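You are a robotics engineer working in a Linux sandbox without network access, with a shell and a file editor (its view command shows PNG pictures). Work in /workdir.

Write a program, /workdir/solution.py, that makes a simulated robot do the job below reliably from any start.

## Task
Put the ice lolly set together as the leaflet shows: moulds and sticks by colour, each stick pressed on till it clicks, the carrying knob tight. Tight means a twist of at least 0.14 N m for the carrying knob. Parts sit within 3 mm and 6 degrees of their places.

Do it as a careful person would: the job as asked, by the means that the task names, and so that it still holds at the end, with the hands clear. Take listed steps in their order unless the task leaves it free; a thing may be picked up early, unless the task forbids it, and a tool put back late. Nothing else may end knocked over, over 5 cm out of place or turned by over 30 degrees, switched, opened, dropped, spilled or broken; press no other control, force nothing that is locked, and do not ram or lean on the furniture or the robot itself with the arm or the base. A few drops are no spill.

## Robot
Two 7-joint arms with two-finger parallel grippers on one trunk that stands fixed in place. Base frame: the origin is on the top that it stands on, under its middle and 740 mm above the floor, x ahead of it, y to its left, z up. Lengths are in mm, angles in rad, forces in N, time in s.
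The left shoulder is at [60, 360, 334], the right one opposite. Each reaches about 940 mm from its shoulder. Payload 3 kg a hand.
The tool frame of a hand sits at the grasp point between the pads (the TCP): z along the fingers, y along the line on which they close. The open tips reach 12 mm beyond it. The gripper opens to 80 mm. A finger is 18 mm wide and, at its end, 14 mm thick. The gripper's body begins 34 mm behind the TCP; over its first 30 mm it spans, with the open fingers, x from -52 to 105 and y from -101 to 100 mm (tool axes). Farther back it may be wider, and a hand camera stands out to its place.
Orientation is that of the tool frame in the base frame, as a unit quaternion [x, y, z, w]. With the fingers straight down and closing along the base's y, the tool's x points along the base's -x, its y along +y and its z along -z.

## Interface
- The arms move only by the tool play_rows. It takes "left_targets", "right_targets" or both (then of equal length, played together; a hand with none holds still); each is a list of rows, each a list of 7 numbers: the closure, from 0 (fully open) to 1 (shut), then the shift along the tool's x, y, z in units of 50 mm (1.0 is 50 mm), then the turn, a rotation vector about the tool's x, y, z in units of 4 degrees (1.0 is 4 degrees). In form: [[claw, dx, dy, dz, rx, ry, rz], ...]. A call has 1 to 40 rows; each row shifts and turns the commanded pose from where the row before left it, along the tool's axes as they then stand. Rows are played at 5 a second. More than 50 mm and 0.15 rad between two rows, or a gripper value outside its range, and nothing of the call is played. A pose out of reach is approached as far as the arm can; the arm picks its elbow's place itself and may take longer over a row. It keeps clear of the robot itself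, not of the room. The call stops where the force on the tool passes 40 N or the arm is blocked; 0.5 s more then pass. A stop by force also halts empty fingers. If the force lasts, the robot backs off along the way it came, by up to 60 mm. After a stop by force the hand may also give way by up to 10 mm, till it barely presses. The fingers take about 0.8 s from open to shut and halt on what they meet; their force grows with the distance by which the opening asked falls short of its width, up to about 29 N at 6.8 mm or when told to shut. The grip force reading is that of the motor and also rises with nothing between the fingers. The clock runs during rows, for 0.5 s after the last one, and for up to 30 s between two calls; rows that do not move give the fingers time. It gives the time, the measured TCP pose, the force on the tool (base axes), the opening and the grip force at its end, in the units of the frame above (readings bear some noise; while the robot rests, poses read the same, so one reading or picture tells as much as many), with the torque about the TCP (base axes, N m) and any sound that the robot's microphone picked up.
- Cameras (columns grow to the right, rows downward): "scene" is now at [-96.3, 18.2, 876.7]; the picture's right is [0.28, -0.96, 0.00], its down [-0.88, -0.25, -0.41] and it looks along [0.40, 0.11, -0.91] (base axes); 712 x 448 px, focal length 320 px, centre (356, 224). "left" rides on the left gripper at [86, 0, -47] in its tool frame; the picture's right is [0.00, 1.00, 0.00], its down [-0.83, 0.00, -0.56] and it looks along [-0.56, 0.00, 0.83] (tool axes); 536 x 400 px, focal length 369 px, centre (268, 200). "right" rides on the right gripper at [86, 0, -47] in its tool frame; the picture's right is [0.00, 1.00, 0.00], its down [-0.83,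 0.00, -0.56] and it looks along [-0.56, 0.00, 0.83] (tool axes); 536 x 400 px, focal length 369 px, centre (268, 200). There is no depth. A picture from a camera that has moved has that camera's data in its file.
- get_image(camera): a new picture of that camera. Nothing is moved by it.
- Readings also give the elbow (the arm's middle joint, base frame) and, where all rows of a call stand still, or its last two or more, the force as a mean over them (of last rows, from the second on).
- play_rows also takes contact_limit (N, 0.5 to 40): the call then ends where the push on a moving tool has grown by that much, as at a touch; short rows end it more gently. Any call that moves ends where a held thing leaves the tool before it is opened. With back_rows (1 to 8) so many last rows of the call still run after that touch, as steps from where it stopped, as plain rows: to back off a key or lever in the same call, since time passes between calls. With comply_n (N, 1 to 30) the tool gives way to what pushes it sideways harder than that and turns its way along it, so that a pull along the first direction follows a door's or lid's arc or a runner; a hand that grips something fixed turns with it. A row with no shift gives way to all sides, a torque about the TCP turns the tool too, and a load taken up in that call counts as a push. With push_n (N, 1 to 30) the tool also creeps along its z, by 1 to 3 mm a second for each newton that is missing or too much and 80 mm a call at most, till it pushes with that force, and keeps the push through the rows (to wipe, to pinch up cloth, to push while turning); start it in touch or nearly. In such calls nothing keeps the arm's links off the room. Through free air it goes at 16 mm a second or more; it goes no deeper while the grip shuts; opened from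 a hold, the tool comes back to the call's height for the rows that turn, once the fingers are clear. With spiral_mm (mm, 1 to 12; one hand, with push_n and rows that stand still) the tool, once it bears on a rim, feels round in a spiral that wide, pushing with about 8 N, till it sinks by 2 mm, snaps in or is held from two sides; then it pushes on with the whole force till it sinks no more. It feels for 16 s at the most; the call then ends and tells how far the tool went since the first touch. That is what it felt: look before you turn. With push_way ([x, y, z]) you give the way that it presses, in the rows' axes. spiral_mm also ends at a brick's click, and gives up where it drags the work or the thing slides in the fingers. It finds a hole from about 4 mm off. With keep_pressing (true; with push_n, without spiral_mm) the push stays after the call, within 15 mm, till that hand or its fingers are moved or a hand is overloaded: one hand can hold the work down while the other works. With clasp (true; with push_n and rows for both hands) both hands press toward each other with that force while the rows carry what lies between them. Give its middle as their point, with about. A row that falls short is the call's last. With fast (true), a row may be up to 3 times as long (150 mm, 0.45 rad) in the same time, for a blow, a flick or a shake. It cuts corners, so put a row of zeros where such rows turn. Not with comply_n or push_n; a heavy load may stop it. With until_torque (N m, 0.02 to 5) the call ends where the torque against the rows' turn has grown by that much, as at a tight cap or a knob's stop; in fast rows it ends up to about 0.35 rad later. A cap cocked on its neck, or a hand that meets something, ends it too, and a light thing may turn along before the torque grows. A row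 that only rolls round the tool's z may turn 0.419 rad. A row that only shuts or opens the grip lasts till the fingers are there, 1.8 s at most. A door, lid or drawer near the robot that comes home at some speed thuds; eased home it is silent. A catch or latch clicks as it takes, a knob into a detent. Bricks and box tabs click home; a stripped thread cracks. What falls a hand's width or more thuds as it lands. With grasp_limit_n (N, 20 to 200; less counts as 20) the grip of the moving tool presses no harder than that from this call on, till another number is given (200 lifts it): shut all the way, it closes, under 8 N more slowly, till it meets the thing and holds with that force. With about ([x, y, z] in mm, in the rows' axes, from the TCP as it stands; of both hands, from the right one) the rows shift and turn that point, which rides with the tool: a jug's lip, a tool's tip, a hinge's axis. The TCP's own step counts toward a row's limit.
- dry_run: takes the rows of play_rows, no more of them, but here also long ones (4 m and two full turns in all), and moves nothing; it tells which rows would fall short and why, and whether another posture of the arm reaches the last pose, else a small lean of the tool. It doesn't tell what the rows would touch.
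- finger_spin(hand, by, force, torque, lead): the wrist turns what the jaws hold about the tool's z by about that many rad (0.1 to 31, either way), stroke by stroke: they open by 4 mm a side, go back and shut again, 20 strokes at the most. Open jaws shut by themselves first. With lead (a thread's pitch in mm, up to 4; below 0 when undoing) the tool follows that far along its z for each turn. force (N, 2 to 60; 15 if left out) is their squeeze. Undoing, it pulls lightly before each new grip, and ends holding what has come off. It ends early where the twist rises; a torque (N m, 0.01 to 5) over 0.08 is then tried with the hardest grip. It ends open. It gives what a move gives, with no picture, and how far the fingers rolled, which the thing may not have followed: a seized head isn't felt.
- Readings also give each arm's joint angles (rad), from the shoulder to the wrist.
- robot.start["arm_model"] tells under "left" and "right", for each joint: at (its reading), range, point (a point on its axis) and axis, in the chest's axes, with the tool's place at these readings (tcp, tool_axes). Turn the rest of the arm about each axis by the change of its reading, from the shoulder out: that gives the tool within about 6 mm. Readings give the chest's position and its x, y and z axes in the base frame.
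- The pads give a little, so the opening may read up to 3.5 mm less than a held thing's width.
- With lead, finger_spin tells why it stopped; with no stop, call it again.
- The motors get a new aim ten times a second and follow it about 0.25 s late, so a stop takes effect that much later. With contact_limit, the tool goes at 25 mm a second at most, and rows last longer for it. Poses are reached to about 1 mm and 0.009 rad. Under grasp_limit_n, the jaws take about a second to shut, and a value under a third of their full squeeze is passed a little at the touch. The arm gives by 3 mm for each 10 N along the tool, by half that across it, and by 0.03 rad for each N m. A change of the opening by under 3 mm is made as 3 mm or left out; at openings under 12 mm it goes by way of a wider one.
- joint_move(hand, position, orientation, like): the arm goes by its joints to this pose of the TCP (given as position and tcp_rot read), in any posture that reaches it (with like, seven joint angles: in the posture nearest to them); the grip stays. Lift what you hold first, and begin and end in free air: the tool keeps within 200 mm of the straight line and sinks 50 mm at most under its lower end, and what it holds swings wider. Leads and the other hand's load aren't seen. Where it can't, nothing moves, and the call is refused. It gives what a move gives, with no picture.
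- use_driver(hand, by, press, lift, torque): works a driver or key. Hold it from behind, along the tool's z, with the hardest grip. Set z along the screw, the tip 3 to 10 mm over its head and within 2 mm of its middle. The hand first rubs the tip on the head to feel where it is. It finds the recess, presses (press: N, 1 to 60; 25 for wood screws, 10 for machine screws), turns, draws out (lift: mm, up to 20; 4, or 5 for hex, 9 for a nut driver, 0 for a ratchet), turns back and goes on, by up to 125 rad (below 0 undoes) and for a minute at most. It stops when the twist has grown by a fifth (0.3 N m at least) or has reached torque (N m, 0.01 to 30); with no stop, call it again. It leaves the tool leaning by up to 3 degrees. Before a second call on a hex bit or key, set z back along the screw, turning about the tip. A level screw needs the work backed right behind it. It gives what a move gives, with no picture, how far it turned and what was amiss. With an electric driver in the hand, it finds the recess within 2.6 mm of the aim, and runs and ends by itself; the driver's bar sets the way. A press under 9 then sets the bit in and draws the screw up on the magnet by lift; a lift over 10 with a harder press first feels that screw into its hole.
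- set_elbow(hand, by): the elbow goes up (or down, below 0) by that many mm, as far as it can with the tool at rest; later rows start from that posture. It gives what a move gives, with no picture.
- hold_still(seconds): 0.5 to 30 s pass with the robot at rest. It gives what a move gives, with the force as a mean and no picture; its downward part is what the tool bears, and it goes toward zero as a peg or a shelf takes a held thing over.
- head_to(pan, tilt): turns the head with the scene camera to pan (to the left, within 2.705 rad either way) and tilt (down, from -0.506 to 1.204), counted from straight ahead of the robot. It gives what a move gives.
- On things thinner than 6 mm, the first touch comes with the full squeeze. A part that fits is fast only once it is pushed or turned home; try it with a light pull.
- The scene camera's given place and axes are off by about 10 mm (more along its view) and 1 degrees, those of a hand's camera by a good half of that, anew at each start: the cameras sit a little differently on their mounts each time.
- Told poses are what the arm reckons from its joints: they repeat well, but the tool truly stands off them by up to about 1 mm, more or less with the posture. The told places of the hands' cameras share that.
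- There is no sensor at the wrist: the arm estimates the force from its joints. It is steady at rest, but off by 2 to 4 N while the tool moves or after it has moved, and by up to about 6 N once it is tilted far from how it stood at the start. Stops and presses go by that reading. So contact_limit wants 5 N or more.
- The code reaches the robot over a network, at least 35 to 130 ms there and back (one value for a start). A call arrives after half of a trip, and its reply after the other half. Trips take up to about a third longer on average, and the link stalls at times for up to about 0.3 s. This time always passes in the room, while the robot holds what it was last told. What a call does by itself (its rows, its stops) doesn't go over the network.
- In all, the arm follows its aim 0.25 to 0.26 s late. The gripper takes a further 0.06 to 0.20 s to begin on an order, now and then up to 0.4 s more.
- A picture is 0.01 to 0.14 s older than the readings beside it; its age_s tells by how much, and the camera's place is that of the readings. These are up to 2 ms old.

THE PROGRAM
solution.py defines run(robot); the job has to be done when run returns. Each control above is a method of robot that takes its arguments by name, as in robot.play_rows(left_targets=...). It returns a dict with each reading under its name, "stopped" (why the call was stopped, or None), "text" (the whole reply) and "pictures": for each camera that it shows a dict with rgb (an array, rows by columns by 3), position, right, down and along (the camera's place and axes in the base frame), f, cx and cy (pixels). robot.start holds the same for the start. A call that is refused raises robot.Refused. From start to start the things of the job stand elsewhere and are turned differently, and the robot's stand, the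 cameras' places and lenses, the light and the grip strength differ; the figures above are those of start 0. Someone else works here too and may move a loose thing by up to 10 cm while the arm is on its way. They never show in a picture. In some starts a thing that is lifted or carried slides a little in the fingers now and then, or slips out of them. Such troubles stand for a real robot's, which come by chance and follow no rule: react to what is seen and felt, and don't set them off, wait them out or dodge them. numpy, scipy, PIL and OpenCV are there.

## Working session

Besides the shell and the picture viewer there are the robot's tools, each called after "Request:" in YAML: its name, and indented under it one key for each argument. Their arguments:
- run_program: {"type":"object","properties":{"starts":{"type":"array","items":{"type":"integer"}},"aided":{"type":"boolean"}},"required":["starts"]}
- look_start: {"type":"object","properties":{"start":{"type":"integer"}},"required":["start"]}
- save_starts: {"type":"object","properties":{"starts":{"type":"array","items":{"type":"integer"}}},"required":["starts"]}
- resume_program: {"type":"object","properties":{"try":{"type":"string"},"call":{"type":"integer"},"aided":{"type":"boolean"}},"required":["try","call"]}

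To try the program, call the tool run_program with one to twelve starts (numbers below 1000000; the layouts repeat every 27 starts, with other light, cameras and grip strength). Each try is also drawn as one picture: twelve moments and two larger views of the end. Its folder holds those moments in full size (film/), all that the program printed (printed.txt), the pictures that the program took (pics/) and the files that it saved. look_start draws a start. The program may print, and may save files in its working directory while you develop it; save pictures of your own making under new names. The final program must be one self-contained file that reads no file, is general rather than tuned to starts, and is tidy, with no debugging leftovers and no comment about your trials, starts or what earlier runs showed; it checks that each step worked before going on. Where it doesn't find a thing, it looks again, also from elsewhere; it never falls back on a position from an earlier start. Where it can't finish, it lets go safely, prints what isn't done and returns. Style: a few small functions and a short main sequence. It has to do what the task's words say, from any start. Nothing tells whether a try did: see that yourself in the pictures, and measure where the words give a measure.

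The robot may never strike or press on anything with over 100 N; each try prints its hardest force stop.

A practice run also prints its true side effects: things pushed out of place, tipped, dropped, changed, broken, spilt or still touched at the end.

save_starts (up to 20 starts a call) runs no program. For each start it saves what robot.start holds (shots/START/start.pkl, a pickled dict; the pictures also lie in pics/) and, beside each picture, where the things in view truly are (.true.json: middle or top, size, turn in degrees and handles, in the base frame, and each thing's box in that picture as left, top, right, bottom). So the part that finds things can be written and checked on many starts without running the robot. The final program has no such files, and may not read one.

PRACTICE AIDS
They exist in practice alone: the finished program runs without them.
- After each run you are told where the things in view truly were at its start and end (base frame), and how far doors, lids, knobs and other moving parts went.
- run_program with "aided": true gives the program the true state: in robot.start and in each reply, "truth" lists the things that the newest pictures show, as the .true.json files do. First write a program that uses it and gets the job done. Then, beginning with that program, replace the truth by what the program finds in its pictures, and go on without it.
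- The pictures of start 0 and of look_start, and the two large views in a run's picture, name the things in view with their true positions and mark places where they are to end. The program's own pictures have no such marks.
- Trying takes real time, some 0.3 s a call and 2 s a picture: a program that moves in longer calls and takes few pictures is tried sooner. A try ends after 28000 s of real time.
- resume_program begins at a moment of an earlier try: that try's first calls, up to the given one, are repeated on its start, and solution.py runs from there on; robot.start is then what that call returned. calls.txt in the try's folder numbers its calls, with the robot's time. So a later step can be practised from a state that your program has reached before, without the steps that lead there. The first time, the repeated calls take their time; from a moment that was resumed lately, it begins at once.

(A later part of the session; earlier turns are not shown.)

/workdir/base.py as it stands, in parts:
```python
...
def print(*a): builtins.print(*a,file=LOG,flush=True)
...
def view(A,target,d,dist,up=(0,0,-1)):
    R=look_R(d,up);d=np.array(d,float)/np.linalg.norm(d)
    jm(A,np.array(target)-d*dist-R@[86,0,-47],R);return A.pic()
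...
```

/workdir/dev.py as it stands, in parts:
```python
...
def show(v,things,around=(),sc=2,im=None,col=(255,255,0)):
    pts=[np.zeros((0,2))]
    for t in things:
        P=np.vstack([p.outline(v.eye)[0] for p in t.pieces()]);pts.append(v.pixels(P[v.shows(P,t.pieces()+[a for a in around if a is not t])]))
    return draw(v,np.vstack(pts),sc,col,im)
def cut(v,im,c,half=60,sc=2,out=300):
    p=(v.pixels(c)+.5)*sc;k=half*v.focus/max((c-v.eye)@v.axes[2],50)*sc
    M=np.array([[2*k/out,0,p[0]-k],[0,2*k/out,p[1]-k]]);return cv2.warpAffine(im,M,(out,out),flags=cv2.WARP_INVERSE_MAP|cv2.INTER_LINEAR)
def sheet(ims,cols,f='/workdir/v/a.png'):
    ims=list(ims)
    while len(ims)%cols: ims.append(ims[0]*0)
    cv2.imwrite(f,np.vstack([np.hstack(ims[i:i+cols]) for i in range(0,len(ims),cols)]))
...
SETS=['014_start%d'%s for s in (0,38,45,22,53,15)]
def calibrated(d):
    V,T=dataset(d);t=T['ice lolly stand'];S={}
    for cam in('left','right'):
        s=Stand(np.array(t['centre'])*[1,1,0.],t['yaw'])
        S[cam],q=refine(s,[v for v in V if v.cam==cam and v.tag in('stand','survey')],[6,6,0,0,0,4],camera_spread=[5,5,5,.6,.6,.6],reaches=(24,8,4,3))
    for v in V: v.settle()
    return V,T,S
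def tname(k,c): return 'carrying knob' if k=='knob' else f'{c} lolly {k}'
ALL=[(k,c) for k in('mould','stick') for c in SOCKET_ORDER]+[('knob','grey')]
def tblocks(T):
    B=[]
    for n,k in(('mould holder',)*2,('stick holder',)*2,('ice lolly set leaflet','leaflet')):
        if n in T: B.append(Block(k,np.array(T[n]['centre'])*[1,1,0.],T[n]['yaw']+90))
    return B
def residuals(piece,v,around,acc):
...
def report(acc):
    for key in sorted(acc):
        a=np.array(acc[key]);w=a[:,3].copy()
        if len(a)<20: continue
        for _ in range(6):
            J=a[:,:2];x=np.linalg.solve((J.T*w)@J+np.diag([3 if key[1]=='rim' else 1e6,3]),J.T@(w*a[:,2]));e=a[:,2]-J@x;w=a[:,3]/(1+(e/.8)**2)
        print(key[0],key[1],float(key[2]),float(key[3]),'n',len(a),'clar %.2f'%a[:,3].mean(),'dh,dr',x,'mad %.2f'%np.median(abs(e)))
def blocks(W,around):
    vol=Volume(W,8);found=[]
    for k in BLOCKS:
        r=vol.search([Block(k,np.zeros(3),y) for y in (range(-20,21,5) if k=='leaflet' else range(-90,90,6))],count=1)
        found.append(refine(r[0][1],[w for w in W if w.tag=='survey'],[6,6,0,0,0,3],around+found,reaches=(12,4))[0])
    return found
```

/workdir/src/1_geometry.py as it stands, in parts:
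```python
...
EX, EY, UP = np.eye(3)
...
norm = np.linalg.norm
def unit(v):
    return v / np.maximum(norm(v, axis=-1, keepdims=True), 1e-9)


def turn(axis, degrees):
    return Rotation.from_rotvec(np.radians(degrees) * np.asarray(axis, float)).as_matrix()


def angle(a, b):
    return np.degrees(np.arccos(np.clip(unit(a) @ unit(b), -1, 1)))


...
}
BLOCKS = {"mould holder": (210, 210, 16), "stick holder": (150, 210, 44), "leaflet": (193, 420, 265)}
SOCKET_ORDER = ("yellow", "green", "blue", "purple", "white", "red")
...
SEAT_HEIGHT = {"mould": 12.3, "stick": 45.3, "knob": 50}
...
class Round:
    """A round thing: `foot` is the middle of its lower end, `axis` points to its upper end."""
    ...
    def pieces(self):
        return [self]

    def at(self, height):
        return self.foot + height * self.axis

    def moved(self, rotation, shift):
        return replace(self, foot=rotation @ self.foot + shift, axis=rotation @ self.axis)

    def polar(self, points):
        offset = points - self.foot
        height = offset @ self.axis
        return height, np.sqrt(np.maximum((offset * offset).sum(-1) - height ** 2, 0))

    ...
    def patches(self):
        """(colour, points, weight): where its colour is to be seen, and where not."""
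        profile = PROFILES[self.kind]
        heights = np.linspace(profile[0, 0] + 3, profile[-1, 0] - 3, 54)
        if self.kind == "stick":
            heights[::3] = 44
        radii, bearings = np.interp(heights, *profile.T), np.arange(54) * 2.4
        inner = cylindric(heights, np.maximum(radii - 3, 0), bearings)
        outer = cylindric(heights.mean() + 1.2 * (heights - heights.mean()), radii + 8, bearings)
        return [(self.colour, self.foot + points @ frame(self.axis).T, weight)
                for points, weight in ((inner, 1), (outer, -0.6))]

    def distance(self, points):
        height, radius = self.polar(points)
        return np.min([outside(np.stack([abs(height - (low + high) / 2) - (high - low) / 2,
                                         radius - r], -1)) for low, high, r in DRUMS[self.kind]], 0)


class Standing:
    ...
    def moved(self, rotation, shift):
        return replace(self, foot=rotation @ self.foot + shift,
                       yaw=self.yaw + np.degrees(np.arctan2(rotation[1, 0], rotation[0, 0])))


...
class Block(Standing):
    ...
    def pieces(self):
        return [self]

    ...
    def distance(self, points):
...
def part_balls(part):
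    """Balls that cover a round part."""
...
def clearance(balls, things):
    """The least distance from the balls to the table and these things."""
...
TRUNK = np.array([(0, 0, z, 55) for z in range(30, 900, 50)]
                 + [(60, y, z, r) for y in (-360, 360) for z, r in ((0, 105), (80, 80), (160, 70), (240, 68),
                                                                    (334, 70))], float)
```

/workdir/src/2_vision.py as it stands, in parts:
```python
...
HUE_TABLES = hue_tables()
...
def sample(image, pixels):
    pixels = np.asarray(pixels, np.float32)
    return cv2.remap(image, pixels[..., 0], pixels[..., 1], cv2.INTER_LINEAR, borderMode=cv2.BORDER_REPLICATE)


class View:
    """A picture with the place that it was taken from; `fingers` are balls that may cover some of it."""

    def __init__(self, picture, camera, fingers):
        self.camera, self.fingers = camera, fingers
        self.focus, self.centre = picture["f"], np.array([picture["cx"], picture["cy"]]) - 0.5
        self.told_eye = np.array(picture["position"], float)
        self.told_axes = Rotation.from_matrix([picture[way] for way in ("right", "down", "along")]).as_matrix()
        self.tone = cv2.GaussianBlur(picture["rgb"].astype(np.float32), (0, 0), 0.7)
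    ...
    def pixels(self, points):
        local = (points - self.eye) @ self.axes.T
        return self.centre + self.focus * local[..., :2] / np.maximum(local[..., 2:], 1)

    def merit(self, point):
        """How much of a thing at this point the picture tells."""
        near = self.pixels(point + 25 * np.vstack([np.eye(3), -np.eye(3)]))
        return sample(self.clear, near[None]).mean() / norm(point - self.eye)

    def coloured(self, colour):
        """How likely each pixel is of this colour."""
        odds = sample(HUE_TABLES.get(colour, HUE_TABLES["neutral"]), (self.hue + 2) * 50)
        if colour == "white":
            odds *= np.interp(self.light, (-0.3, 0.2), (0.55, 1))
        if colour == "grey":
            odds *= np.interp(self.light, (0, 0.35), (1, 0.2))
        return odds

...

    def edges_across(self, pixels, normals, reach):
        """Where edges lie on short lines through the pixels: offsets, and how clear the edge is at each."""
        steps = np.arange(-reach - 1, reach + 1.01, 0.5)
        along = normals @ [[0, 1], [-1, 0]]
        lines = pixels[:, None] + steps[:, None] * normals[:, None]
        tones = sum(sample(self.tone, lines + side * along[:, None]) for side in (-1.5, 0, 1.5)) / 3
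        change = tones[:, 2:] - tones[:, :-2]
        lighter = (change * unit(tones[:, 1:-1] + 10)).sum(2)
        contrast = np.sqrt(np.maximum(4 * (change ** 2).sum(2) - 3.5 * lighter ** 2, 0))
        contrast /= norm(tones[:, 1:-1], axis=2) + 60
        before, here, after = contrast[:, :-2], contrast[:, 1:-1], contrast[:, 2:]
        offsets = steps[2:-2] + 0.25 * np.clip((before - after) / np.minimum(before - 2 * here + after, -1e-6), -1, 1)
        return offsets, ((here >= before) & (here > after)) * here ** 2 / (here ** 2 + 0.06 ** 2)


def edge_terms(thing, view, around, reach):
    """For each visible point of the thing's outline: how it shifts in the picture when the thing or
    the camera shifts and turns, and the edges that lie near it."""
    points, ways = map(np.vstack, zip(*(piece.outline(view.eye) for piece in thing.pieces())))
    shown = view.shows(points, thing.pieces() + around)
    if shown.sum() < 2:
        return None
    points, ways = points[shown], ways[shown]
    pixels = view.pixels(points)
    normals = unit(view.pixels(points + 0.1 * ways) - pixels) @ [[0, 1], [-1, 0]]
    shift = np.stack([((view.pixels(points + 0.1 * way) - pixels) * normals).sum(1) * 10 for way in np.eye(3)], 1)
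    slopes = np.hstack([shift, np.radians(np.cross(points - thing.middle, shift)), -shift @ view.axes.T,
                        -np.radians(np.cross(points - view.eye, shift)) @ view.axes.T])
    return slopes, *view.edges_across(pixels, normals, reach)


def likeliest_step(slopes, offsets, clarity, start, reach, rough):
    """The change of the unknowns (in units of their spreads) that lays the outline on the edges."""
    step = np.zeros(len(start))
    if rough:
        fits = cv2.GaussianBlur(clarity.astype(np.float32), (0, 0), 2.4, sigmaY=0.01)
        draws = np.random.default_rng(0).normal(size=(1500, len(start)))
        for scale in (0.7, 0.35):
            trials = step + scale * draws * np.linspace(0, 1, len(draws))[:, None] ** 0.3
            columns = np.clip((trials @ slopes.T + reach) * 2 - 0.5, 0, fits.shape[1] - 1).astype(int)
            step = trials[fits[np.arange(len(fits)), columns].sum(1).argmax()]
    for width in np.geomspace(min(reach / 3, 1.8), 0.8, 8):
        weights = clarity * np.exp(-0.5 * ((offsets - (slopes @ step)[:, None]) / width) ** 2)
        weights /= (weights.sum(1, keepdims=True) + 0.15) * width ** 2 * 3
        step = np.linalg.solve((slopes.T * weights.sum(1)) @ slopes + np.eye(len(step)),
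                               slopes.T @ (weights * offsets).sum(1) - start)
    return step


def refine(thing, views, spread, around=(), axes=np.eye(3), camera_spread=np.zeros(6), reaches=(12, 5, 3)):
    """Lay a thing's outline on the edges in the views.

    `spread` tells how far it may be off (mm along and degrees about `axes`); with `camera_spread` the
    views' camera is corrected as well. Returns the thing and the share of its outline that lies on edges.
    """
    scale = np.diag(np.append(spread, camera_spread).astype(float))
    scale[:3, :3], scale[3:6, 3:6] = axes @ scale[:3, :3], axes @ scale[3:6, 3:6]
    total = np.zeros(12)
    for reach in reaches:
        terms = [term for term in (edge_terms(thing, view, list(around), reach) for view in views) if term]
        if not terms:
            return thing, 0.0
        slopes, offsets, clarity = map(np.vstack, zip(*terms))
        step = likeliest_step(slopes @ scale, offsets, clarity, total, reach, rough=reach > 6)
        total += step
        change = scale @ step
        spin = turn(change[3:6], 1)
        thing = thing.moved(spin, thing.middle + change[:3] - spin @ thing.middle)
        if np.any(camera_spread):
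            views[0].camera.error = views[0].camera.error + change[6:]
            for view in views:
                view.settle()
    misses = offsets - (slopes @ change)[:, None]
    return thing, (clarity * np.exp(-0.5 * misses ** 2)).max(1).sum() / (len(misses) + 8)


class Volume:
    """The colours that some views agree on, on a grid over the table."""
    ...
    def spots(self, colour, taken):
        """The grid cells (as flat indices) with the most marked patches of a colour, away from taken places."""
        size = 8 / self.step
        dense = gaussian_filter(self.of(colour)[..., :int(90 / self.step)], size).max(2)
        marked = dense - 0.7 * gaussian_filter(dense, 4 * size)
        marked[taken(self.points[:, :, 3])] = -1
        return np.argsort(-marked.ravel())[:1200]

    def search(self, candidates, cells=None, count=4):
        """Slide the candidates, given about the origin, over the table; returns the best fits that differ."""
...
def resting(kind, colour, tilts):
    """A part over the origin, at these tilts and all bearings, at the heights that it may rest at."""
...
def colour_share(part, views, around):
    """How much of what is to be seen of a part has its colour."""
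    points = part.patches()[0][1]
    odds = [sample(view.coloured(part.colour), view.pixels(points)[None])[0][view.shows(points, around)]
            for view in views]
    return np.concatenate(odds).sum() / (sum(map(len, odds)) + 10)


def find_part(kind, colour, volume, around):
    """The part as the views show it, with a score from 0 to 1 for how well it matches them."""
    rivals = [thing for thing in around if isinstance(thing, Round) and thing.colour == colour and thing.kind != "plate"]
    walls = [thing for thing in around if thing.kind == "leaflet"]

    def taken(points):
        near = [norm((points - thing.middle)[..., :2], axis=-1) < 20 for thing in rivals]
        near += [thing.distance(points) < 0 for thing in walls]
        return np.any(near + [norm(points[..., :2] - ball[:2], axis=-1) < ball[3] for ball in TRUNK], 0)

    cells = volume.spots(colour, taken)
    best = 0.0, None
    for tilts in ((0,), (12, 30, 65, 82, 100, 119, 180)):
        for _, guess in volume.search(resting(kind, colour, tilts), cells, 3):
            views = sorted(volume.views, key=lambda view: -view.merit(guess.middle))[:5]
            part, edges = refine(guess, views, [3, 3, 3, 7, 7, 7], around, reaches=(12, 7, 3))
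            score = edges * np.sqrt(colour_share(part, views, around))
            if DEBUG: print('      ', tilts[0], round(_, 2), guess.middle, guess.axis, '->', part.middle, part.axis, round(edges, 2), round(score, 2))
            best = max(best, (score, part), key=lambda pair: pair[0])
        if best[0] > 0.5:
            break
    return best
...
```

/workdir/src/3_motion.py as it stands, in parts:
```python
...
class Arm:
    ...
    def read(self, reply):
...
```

```bash
cd /workdir; cat > /tmp/a.py <<'E'
exec(open('/workdir/dev.py').read())
ims=[]
for d in (SETS[0],SETS[4]):
    V,T,S=calibrated(d);W=[v for v in V if v.tag in('survey','stand')]
    for c in('white','blue'):
        t=T[tname('mould',c)];u=Round('mould',c,np.array(t['centre'])*[1,1,0.]+UP*4)
        for v in sorted(W,key=lambda v:-v.merit(u.middle))[:4]:
            ims.append(cut(v,show(v,[u],tblocks(T),sc=4),u.middle,55,sc=4,out=230))
            ims.append(cut(v,cv2.cvtColor((v.coloured(c)*255).astype(np.uint8),cv2.COLOR_GRAY2BGR),u.middle,55,sc=1,out=230))
sheet(ims,8)
E
python /tmp/a.py
```

```text
(no output)
```

View /workdir/v/a.png

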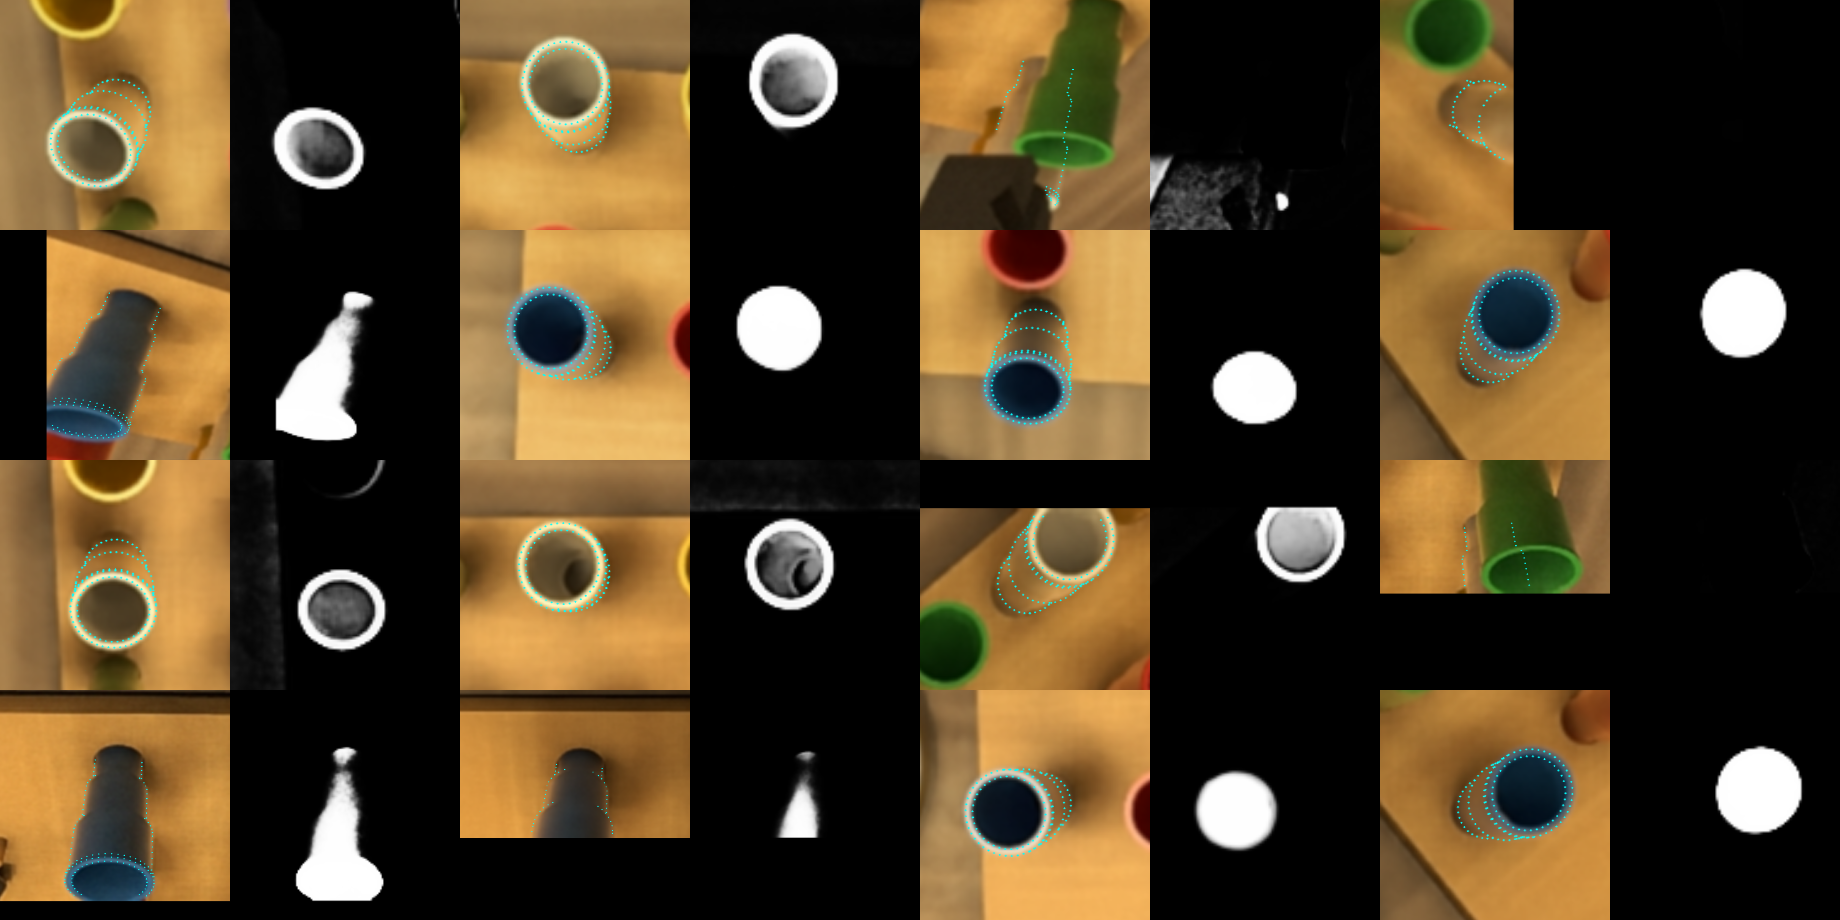

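```bash
cd /workdir; python - <<'E'
s=open('src/1_geometry.py').read()
s=s.replace('''        if self.kind == "stick":
            heights[::3] = 44
''','''        if self.kind == "stick":
            heights[::3] = 44
        if self.kind == "mould" and self.axis[2] > 0.8:  # seen from above, its glossy side mirrors the table
            heights[:] = 74
''').replace("(193, 420, 265)","(193, 411, 265)")
open('src/1_geometry.py','w').write(s)
s=open('src/2_vision.py').read()
a=s.index("def find_part");
s=s[:a]+'''def rests(part, around):
    """Whether a part could rest there: on something, and not sunk into it but for its lower end."""
    balls = part_balls(part)
    upper = balls[part.polar(balls[:, :3])[0] > 38]
    return clearance(balls, around).min() < 6 and clearance(upper, around).min() > -7


def match(guess, views, around, spread=(3, 3, 3, 7, 7, 7), reaches=(12, 7, 3)):
    """A part near the guess as the views show it, with a score from 0 to 1 for how well it matches them."""
    views = sorted(views, key=lambda view: -view.merit(guess.middle))[:5]
    part, edges = refine(guess, views, spread, around, reaches=reaches)
    return edges * np.sqrt(colour_share(part, views, around)), part


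def find_part(kind, colour, volume, around):
    """The best match for a part anywhere on the table."""
    rivals = [thing for thing in around if thing.kind in ("socket", "post", *SEAT_HEIGHT) and thing.colour == colour]
    walls = [thing for thing in around if thing.kind == "leaflet"]

    def taken(points):
        near = [norm((points - thing.middle)[..., :2], axis=-1) < 20 for thing in rivals]
        near += [thing.distance(points) < 0 for thing in walls]
        return np.any(near + [norm(points[..., :2] - ball[:2], axis=-1) < ball[3] for ball in TRUNK], 0)

    cells = volume.spots(colour, taken)
    best = 0.0, None
    for tilts in ((0,), (12, 30, 65, 82, 100, 119, 180)):
        for _, guess in volume.search(resting(kind, colour, tilts), cells, 3):
            score, part = match(guess, volume.views, around)
            if DEBUG: print('      ', tilts[0], round(_, 2), guess.middle, guess.axis, '->', part.middle, part.axis, round(score, 2),rests(part, around))
            if score > best[0] and rests(part, around):
                best = score, part
        if best[0] > 0.5:
            break
    return best


def find_parts(wanted, views, around):
    """Those of the wanted (kind, colour) that the views show; where two claim one spot, the better has it."""
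    volume, found = Volume(views, 4), []
    claims = {key: find_part(*key, volume, around) for key in wanted}
    while claims:
        key = max(claims, key=lambda key: claims[key][0])
        score, part = claims.pop(key)
        if score < 0.3:
            break
        part.score=score
        found.append(part)
        for other, (score, rival) in claims.items():
            if score < 0.4 or norm(rival.middle - part.middle) < 30:
                if score == 0 or norm(rival.middle - part.middle) < 90:
                    claims[other] = find_part(*other, volume, around + found)
    return found
DEBUG=False
'''
open('src/2_vision.py','w').write(s)
E
cat > /tmp/a.py <<'E'
exec(open('/workdir/dev.py').read())
ims=[];out={}
for d in SETS:
    V,T,S=calibrated(d);W=[v for v in V if v.tag in('survey','stand')];t0=time.time()
    B=blocks(W,S['left'].pieces());found=find_parts(ALL,W,B+S['left'].pieces());print(d,len(found),round(time.time()-t0,1),B[2].foot)
    for p in found:
        k,c,sc=p.kind,p.colour,p.score;t=T[tname(k,c)]
        e=p.middle-t['centre'];tl=angle(p.axis,UP)
        if norm(e)>3 or sc<.45 or abs(tl-t['tilt'])>4: print('  ',k,c,'%.2f'%sc,e,round(tl),t['tilt'])
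    out[d]=B,found
pickle.dump(out,open('/tmp/found.pkl','wb'))
E
python /tmp/a.py
```

```text
014_start0 13 8.8 [515.45  61.05   0.  ]
   stick red 0.48 [-0.86  0.63 -0.83] 9 14
   stick yellow 0.41 [ 0.43  1.59 -1.86] 1 0
   stick white 0.36 [ 1.09 -1.04 -1.72] 4 0
014_start38 13 7.7 [616.83 111.95   0.  ]
   mould purple 0.61 [ 3.52 -1.59 -1.06] 6 0
014_start45 12 7.0 [566.58 -39.97   0.  ]
014_start22 13 7.6 [569.24 -23.77   0.  ]
   stick red 0.52 [1.5  1.37 5.94] 122 118
014_start53 12 6.6 [616.62  60.76   0.  ]
   knob grey 0.45 [ 0.54 -0.33  1.58] 68 67
014_start15 13 8.3 [516.69   9.87   0.  ]
```

```bash
cd /workdir; cat > /tmp/b.py <<'E'
exec(open('/workdir/dev.py').read())
F=pickle.load(open('/tmp/found.pkl','rb'));ims=[];DEBUG=True
for d in (SETS[2],SETS[4],SETS[0]):
    V,T,S=calibrated(d);W=[v for v in V if v.tag in('survey','stand')];B,found=F[d]
    miss=[k for k in ALL if k not in [(p.kind,p.colour) for p in found]] or [('stick','white')]
    for k,c in miss:
        t=T[tname(k,c)];print(d,k,c,t['centre'],t['tilt']);ar=B+S['left'].pieces()+[p for p in found if (p.kind,p.colour)!=(k,c)]
        sc,p=find_part(k,c,Volume(W,4),ar);m=np.array(t['centre'])
        for v in sorted(W,key=lambda v:-v.merit(m))[:4]:
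            ims.append(cut(v,show(v,[p] if p else [],ar,sc=4),m,55,sc=4,out=230))
            ims.append(cut(v,cv2.cvtColor((v.coloured(c)*255).astype(np.uint8),cv2.COLOR_GRAY2BGR),m,55,sc=1,out=230))
sheet(ims,8)
E
python /tmp/b.py
```

```text
014_start45 stick red [202.0, -343.0, 18.0] 65
       0 0.42 [ 196. -340.   38.] [0. 0. 1.] -> [ 194.4  -343.24   36.31] [-0.09 -0.09  0.99] 0.25 True
       0 0.4 [ 220. -348.   46.] [0. 0. 1.] -> [ 224.06 -348.43   44.97] [-0.11  0.17  0.98] 0.1 False
       0 0.26 [356. 244.  38.] [0. 0. 1.] -> [350.7  244.21  27.88] [-0.14  0.34  0.93] 0.1 False
       12 0.52 [ 192. -340.   38.] [ 0.  0. -1.] -> [ 189.45 -338.27   36.18] [ 0.05  0.05 -1.  ] 0.26 True
       12 0.52 [ 204.  -344.    21.2] [-0.93  0.34  0.14] -> [ 201.65 -343.54   17.96] [-0.89  0.2   0.4 ] 0.67 True
       12 0.49 [ 196.   -340.     23.77] [ 0.81 -0.33 -0.48] -> [ 199.51 -338.65   25.73] [ 0.91 -0.19 -0.36] 0.34 True
014_start53 stick white [506.0, -289.0, 18.0] 65
       0 0.45 [520.   8.  38.] [0. 0. 1.] -> [524.3    5.92  33.38] [ 0.   -0.03  1.  ] 0.14 True
       0 0.45 [ 524. -100.   38.] [0. 0. 1.] -> [524.02 -90.93  35.7 ] [0.08 0.26 0.96] 0.19 True
       0 0.43 [520.  76.  38.] [0. 0. 1.] -> [525.89  80.87  28.88] [-0.04 -0.06  1.  ] 0.12 True
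       12 0.47 [524.   116.    34.37] [ 0.35 -0.84  0.42] -> [525.93 117.55  35.01] [ 0.08 -0.8   0.6 ] 0.15 True
       12 0.47 [520.   -80.    26.37] [-0.   -0.91  0.42] -> [527.42 -78.12  32.34] [ 0.04 -0.74  0.67] 0.2 False
       12 0.47 [524.    -4.    26.37] [0.   0.91 0.42] -> [528.99  -2.8   22.99] [-0.32  0.72  0.62] 0.17 False
014_start0 stick white [338.0, -256.0, 46.0] 0
       0 0.51 [ 340. -256.   46.] [0. 0. 1.] -> [ 337.99 -254.26   43.6 ] [ 0.03 -0.07  1.  ] 0.35 True
       0 0.46 [560. 272.  46.] [0. 0. 1.] -> [561.58 273.46  46.34] [0.06 0.1  0.99] 0.14 False
       0 0.43 [420.  28.  42.] [0. 0. 1.] -> [417.68  26.49  38.16] [-0.07 -0.07  0.99] 0.08 True
       12 0.53 [ 340.   -256.     49.66] [-0.47  0.17  0.87] -> [ 339.09 -257.04   44.28] [-0.03  0.06  1.  ] 0.36 True
       12 0.52 [ 336.   -256.     49.66] [0.5  0.   0.87] -> [ 336.34 -255.24   44.23] [ 0.13 -0.02  0.99] 0.35 True
       12 0.5 [ 340. -256.   54.] [ 0.  0. -1.] -> [ 338.41 -255.93   60.05] [ 0.05  0.06 -1.  ] 0.28 False
```

View /workdir/v/a.png

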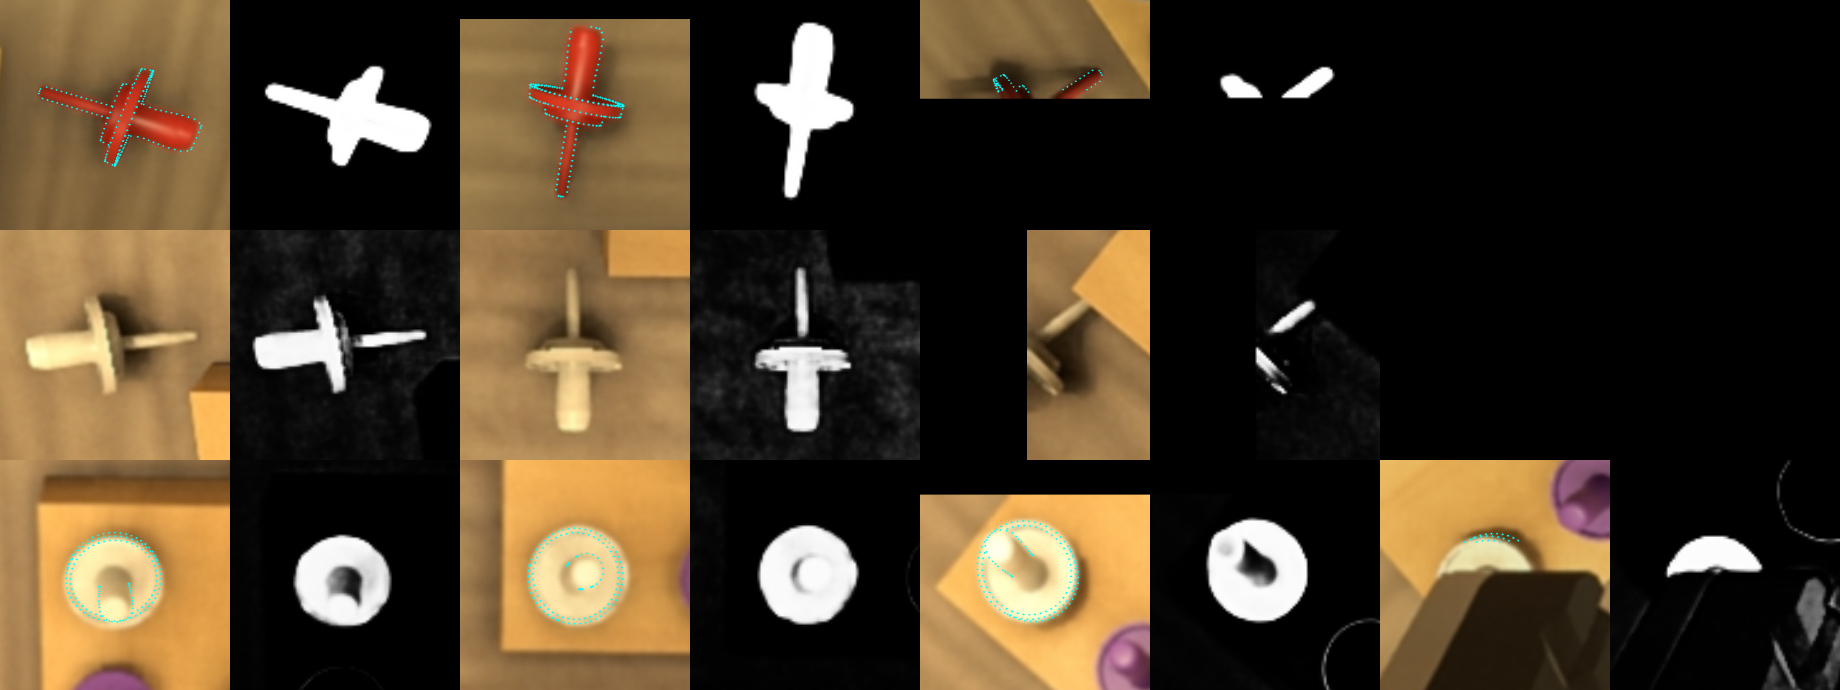

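```bash
cd /workdir; python - <<'E'
s=open('src/2_vision.py').read()
a=s.index("    def edges_across");b=s.index("def edge_terms")
s=s[:a]+'''    def edges_across(self, pixels, normals, reach):
        """Where edges lie on short lines through the pixels: offsets, and how clear the edge is at each."""
        steps = np.arange(-reach - 1, reach + 1.01, 0.5)
        along = normals @ [[0, 1], [-1, 0]]
        lines = pixels[:, None] + steps[:, None] * normals[:, None]
        tones = sum(sample(self.tone, lines + side * along[:, None]) for side in (-1.5, 0, 1.5)) / 3
        slope, step = contrast(tones[:, :-2], tones[:, 2:]), contrast(tones[:, :-4], tones[:, 4:])
        before, here, after = slope[:, :-2], slope[:, 1:-1], slope[:, 2:]
        between = np.clip((before - after) / np.minimum(before - 2 * here + after, -1e-6), -1, 1)
        return steps[2:-2] + between / 4, ((here >= before) & (here > after)) * step ** 2 / (step ** 2 + KNEE ** 2)


'''+s[b:]
s=s.replace('''class View:''','''KNEE=.1;CH=6;LU=.5
def contrast(one, other):
    """How much two tones differ; hue counts for more than brightness, which shadows change too."""
    mean, change = (one + other) / 2, other - one
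    lighter = (change * unit(mean + 10)).sum(-1) ** 2
    return np.sqrt(CH * np.maximum((change ** 2).sum(-1) - lighter, 0) + LU * lighter) / (norm(mean, axis=-1) + 60)


class View:''')
s=s.replace("cells, 3):","cells, 8):").replace("thing.distance(points) < 0 for thing in walls","thing.distance(points) < 6 for thing in walls")
s=s.replace('''            if score > best[0] and rests(part, around):
                best = score, part
        if best[0] > 0.5:
            break
''','''            if score > best[0] and rests(part, around):
                best = score, part
            if best[0] > 0.52:
                return best
''')
open('src/2_vision.py','w').write(s)
E
cat > /tmp/c.py <<'E'
exec(open('/workdir/dev.py').read())
F=pickle.load(open('/tmp/found.pkl','rb'));rng=np.random.default_rng(1)
D={d:calibrated(d) for d in SETS}
for KNEE,CH,LU in ((.1,4,.5),(.1,8,.5),(.15,8,.5),(.1,16,.5),(.15,16,.5),(.1,8,.25),(.2,16,1)):
    R={'far':[],'near':[],'false':[]};rng=np.random.default_rng(1)
    for d in SETS:
        V,T,S=D[d];W=[v for v in V if v.tag in('survey','stand')];B,found=F[d]
        for p in found:
            t=T[tname(p.kind,p.colour)];ar=B+S['left'].pieces()+[a for a in found if a is not p]
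            sp=turn(rng.normal(size=3),4);g=p.moved(sp,p.middle-sp@p.middle+rng.normal(size=3)*1.5)
            for key,views in(('far',W),('near',[v for v in V if v.tag==t['name']][:1])):
                if not views: continue
                sc,q=match(g,views,ar,reaches=(12,7,3) if key=='far' else (20,8,3))
                R[key].append((sc,norm((q.middle-t['centre'])[:2]),abs((q.middle-t['centre'])[2]),abs(angle(q.axis,UP)-t['tilt'])))
            g=replace(p,foot=p.at(76),axis=-p.axis);R['false'].append((match(g,W,ar)[0],0,0,0))
    print(KNEE,CH,LU,*[f'\n   {k} score {np.percentile(np.array(a)[:,0],[0,10,50] if k!="false" else [50,90,100])} xy,z,tilt 50% {np.median(a,0)[1:]} 90% {np.percentile(a,90,axis=0)[1:]} max {np.max(a,0)[1:]}' for k,a in R.items()])
E
python /tmp/a.py; python /tmp/c.py
```

```text
014_start0 13 11.7 [515.47  61.09   0.  ]
   stick red 0.50 [-0.7   0.54 -0.19] 10 14
   stick yellow 0.44 [ 0.48  1.52 -1.81] 1 0
   stick white 0.38 [-1.76  0.46 -1.76] 8 0
014_start38 13 7.9 [616.85 111.99   0.  ]
   mould purple 0.65 [ 3.39  1.15 -1.88] 5 0
014_start45 13 6.7 [566.61 -40.     0.  ]
014_start22 13 10.0 [569.28 -23.77   0.  ]
   stick red 0.54 [1.4  1.45 6.1 ] 122 118
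014_start53 13 8.5 [616.7   60.79   0.  ]
014_start15 13 6.6 [516.73   9.67   0.  ]
0.1 4 0.5 
   far score [0.36 0.48 0.58] xy,z,tilt 50% [0.88 0.79 1.22] 90% [1.54 1.99 2.87] max [3.35 3.82 5.9 ] 
   near score [0.1  0.29 0.51] xy,z,tilt 50% [0.89 1.31 1.56] 90% [2.11 4.27 4.32] max [ 3.75  5.08 10.95] 
   false score [0.28 0.36 0.44] xy,z,tilt 50% [0. 0. 0.] 90% [0. 0. 0.] max [0. 0. 0.]
0.1 8 0.5 
   far score [0.38 0.52 0.59] xy,z,tilt 50% [0.87 0.82 1.2 ] 90% [1.57 2.11 3.02] max [4.07 3.89 6.36] 
   near score [0.1  0.3  0.53] xy,z,tilt 50% [0.87 1.55 1.58] 90% [2.21 4.82 5.02] max [ 4.81  5.81 11.06] 
   false score [0.28 0.37 0.46] xy,z,tilt 50% [0. 0. 0.] 90% [0. 0. 0.] max [0. 0. 0.]
0.15 8 0.5 
   far score [0.33 0.43 0.54] xy,z,tilt 50% [0.87 0.81 1.27] 90% [1.61 2.07 3.01] max [4.19 3.99 6.51] 
   near score [0.09 0.25 0.46] xy,z,tilt 50% [0.87 1.47 1.64] 90% [2.18 4.71 4.61] max [ 4.8   5.83 11.19] 
   false score [0.25 0.33 0.44] xy,z,tilt 50% [0. 0. 0.] 90% [0. 0. 0.] max [0. 0. 0.]
0.1 16 0.5 
   far score [0.4  0.53 0.61] xy,z,tilt 50% [0.88 0.83 1.26] 90% [1.72 2.13 3.05] max [3.97 3.82 6.24] 
   near score [0.14 0.31 0.56] xy,z,tilt 50% [0.78 1.26 1.7 ] 90% [2.23 4.64 4.43] max [ 5.14  6.2  11.25] 
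   false score [0.29 0.41 0.48] xy,z,tilt 50% [0. 0. 0.] 90% [0. 0. 0.] max [0. 0. 0.]
0.15 16 0.5 
   far score [0.36 0.45 0.56] xy,z,tilt 50% [0.89 0.82 1.2 ] 90% [1.7  2.14 3.14] max [4.1  3.92 6.5 ] 
   near score [0.1  0.26 0.5 ] xy,z,tilt 50% [0.82 1.27 1.63] 90% [2.68 4.72 3.37] max [ 5.26  5.82 11.35] 
   false score [0.25 0.35 0.45] xy,z,tilt 50% [0. 0. 0.] 90% [0. 0. 0.] max [0. 0. 0.]
0.1 8 0.25 
   far score [0.37 0.46 0.57] xy,z,tilt 50% [0.95 0.8  1.23] 90% [1.66 2.14 3.19] max [4.04 3.92 6.68] 
   near score [0.1  0.27 0.51] xy,z,tilt 50% [0.82 1.26 1.63] 90% [2.67 4.73 3.26] max [ 5.33  5.83 11.33] 
   false score [0.25 0.35 0.45] xy,z,tilt 50% [0. 0. 0.] 90% [0. 0. 0.] max [0. 0. 0.]
0.2 16 1 
   far score [0.34 0.45 0.55] xy,z,tilt 50% [0.89 0.79 1.2 ] 90% [1.6  2.05 2.97] max [4.15 3.93 6.49] 
   near score [0.09 0.22 0.48] xy,z,tilt 50% [0.88 1.73 1.68] 90% [2.75 4.84 6.28] max [ 5.73  8.97 11.13] 
   false score [0.25 0.34 0.44] xy,z,tilt 50% [0. 0. 0.] 90% [0. 0. 0.] max [0. 0. 0.]
```

```bash
cd /workdir; sed -i 's/^KNEE=.1;CH=6;LU=.5/KNEE=.09;CH=6;LU=.5/' src/2_vision.py; cat > /tmp/c.py <<'E'
exec(open('/workdir/dev.py').read())
F=pickle.load(open('/tmp/found.pkl','rb'));rng=np.random.default_rng(1);R=[];t0=time.time()
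for d in SETS:
    V,T,S=calibrated(d);W=[v for v in V if v.tag in('survey','stand')];B,found=F[d]
    for p in found:
        t=T[tname(p.kind,p.colour)];ar=B+S['left'].pieces()+[a for a in found if a is not p]
        for v in [v for v in V if v.tag==t['name']]:
          for rep in range(3):
            sp=turn(rng.normal(size=3),3);g=p.moved(sp,p.middle-sp@p.middle+rng.normal(size=3)*1.5)
            sc,q=match(g,[v],ar,(2.5,2.5,2,4,4,4),reaches=(20,8,3))
            R.append((sc,norm((q.middle-t['centre'])[:2]),abs((q.middle-t['centre'])[2]),abs(angle(q.axis,UP)-t['tilt']),v,q,ar,rep))
a=np.array([r[:4] for r in R]);print(len(a),'score',np.percentile(a[:,0],[0,5,10,50,90]),'xy,z,tilt',np.percentile(a[:,1:],[50,90,100],axis=0).T,time.time()-t0)
ims=[];seen=set()
for r in sorted(R,key=lambda r:r[0]):
    if id(r[4]) in seen: continue
    seen.add(id(r[4]));im=cut(r[4],show(r[4],[r[5]],r[6]),r[5].middle,50);cv2.putText(im,'%.2f %.1f %.1f %.0f'%r[:4],(3,16),0,.55,(255,255,255),1);ims.append(im)
sheet(ims[:18],6)
E
python /tmp/c.py
```

```text
168 score [0.22 0.27 0.33 0.52 0.65] xy,z,tilt [[ 0.82  2.07  7.49]
 [ 1.24  3.9   5.77]
 [ 1.37  3.21 10.34]] 17.17612862586975
```

View /workdir/v/a.png

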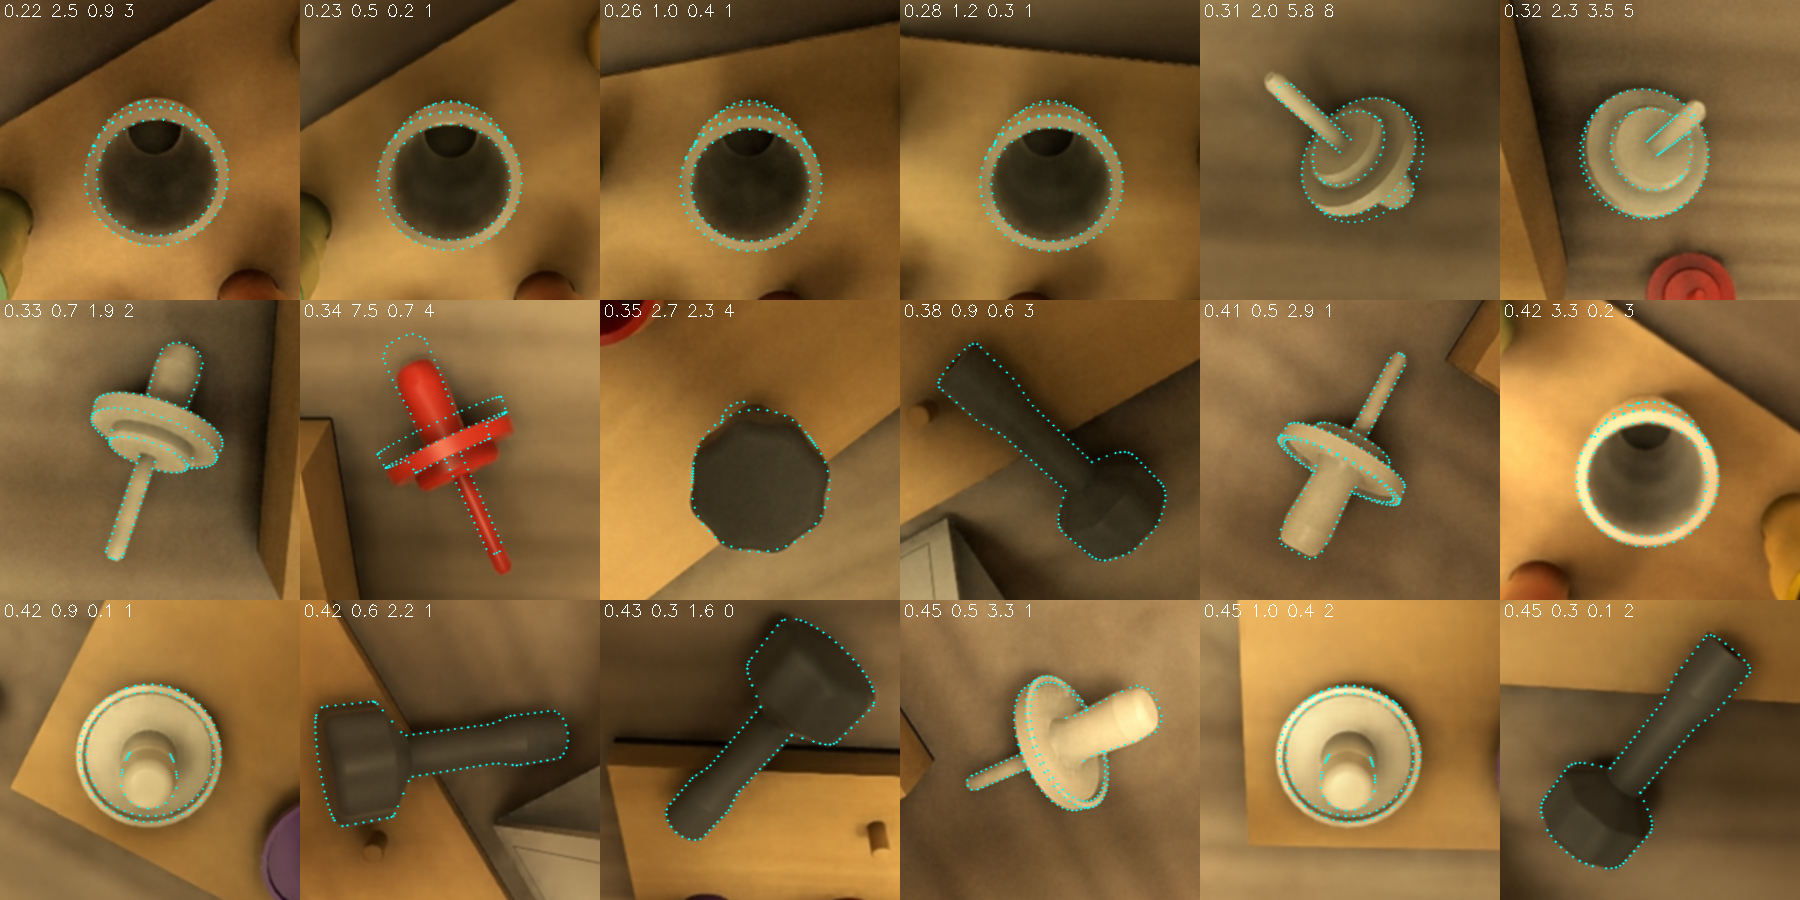

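```bash
cd /workdir; python - <<'E'
s=open('src/2_vision.py').read()
a=s.index("def likeliest_step");b=s.index("def refine")
s=s[:a]+'''def rough_step(slopes, clarity, reach):
    """The best of many random changes of the unknowns, drawn ever closer round the best so far."""
    random = np.random.default_rng(0)
    best = np.zeros((1, slopes.shape[1]))
    thin = slice(None, None, 1 + len(slopes) // 250)
    for count, scatter, blur in ((5000, 1, 5), (2500, 0.35, 3.5), (1500, 0.15, 2.2)):
        fits = cv2.GaussianBlur(clarity[thin].astype(np.float32), (0, 0), blur, sigmaY=0.01)
        trials = best[np.arange(count) % len(best)] + scatter * random.normal(size=(count, best.shape[1]))
        columns = np.clip((trials @ slopes[thin].T + reach) * 2 - 0.5, 0, fits.shape[1] - 1).astype(int)
        best = trials[np.argsort(-fits[np.arange(len(fits)), columns].sum(1))[:25]]
    return best[0]


def fine_step(slopes, offsets, clarity, step, so_far):
    """The change of the unknowns, near `step`, that lays the outline on the edges."""
    for width in np.geomspace(1.8, 0.8, 8):
        weights = clarity * np.exp(-0.5 * ((offsets - (slopes @ step)[:, None]) / width) ** 2)
        weights /= (weights.sum(1, keepdims=True) + 0.15) * width ** 2 * 3
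        step = np.linalg.solve((slopes.T * weights.sum(1)) @ slopes + np.eye(len(step)),
                               slopes.T @ (weights * offsets).sum(1) - so_far)
    return step


'''+s[b:]
s=s.replace('''        step = likeliest_step(slopes @ scale, offsets, clarity, total, reach, rough=reach > 6)
''','''        step = rough_step(slopes @ scale * min(reach / reaches[0] * 1.5, 1), clarity, reach) * min(reach / reaches[0] * 1.5, 1) if reach > 6 else 0 * total
        step = fine_step(slopes @ scale, offsets, clarity, step, total)
''')
s=s.replace('''    def coloured(self, colour):
        """How likely each pixel is of this colour."""
        odds = sample(HUE_TABLES.get(colour, HUE_TABLES["neutral"]), (self.hue + 2) * 50)
''','''    def coloured(self, colour, shaded=0.0):
        """How likely each pixel is of this colour; in the shade, white and grey take on the table's hue."""
        table = HUE_TABLES.get(colour, HUE_TABLES["neutral"] + np.float32(shaded) * HUE_TABLES["table"])
        odds = sample(table, (self.hue + 2) * 50)
''').replace("view.coloured(part.colour)","view.coloured(part.colour, 0.6)").replace("(0.55, 1))","(0.7, 1))")
open('src/2_vision.py','w').write(s)
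E
python /tmp/a.py; python /tmp/c.py; cat > /tmp/d.py <<'E'
exec(open('/workdir/dev.py').read())
F=pickle.load(open('/tmp/found.pkl','rb'));acc={};E=[]
for d in SETS:
    V,T,S=calibrated(d);W=[v for v in V if v.tag in('survey','stand')];B,found=F[d]
    for p in found:
        t=T[tname(p.kind,p.colour)];ar=B+S['left'].pieces()+[a for a in found if a is not p];N=[v for v in V if v.tag==t['name']]
        if len(N)<2 or t['tilt']<5: continue
        sc,q=match(p,N,ar,(2.5,2.5,2,4,4,4),reaches=(20,8,3));E.append((*(q.middle-t['centre']),angle(q.axis,UP)-t['tilt'],sc))
        for v in N:
            r=refine(q,[v],[.5,.5,.2,.3,.3,.3],ar,reaches=(3,))[0];residuals(r,v,ar+[r],acc)
print(np.mean(E,0),np.std(E,0),np.abs(E).max(0));report(acc)
E
python /tmp/d.py
```

```text
014_start0 13 11.6 [515.46  61.09   0.  ]
   stick red 0.51 [-0.78  0.61 -0.68] 9 14
   stick white 0.41 [ 0.76 -0.96 -1.99] 3 0
014_start38 13 10.1 [616.84 111.99   0.  ]
   mould purple 0.65 [ 2.09  1.68 -2.26] 3 0
014_start45 13 8.4 [566.6  -39.88   0.  ]
014_start22 13 8.1 [569.26 -23.77   0.  ]
   stick yellow 0.55 [-0.28  0.57  0.02] 4 0
   stick red 0.54 [1.38 1.49 6.26] 122 118
014_start53 13 11.7 [616.66  60.76   0.  ]
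   mould red 0.51 [-2.8   3.56  1.62] 6 0
   stick white 0.48 [-2.32 -1.26  2.46] 56 65
014_start15 13 8.5 [516.72   9.75   0.  ]
168 score [0.35 0.42 0.43 0.55 0.65] xy,z,tilt [[0.73 1.92 3.63]
 [1.58 3.9  4.59]
 [1.32 3.33 9.77]] 16.841246604919434
[-0.1   0.02  1.14 -0.54  0.52] [0.63 0.68 0.93 2.66 0.08] [1.36 1.58 3.16 9.58 0.63]
knob rim -0.0 7.9 n 66 clar 0.72 dh,dr [0.35 0.47] mad 0.39
knob rim 0.8 8.6 n 26 clar 0.80 dh,dr [-0.15  0.16] mad 0.21
knob rim 65.0 18.4 n 76 clar 0.64 dh,dr [-0.21 -0.21] mad 0.56
knob rim 80.3 18.4 n 54 clar 0.78 dh,dr [-0.17 -0.03] mad 0.25
knob rim 82.0 16.7 n 152 clar 0.74 dh,dr [ 0.2 -0.5] mad 0.36
knob side 0.8 8.6 n 120 clar 0.70 dh,dr [-0.    0.22] mad 0.30
knob side 17.0 8.6 n 60 clar 0.69 dh,dr [0.   0.18] mad 0.34
knob side 25.0 6.7 n 258 clar 0.63 dh,dr [0.   0.27] mad 0.36
knob side 56.5 6.7 n 58 clar 0.61 dh,dr [-0.    0.26] mad 0.45
knob side 65.0 18.4 n 120 clar 0.70 dh,dr [-0.    0.03] mad 0.43
stick rim 0.0 1.5 n 37 clar 0.80 dh,dr [-0.22  0.2 ] mad 0.41
stick rim 36.0 13.6 n 387 clar 0.55 dh,dr [-0.41 -0.44] mad 0.46
stick rim 41.5 21.9 n 677 clar 0.69 dh,dr [ 0.03 -0.1 ] mad 0.37
stick rim 46.5 20.3 n 437 clar 0.72 dh,dr [0.02 0.2 ] mad 0.47
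stick rim 46.5 22.4 n 792 clar 0.84 dh,dr [0.17 0.21] mad 0.31
stick rim 73.5 7.5 n 96 clar 0.69 dh,dr [-0.13 -0.29] mad 0.75
stick rim 76.0 5.5 n 63 clar 0.64 dh,dr [-0.37 -0.2 ] mad 0.63
stick side 1.2 2.75 n 430 clar 0.78 dh,dr [-0.    0.19] mad 0.31
stick side 36.0 13.6 n 52 clar 0.52 dh,dr [-0.    0.15] mad 0.74
stick side 41.5 21.9 n 76 clar 0.88 dh,dr [-0.    0.09] mad 0.31
stick side 46.6 7.7 n 30 clar 0.47 dh,dr [0.   0.31] mad 0.68
stick side 53.0 6.7 n 120 clar 0.71 dh,dr [-0.    0.36] mad 0.60
stick side 65.0 7.6 n 120 clar 0.76 dh,dr [0.   0.05] mad 0.64
stick side 73.5 7.5 n 32 clar 0.81 dh,dr [-0.   -0.29] mad 0.42
```

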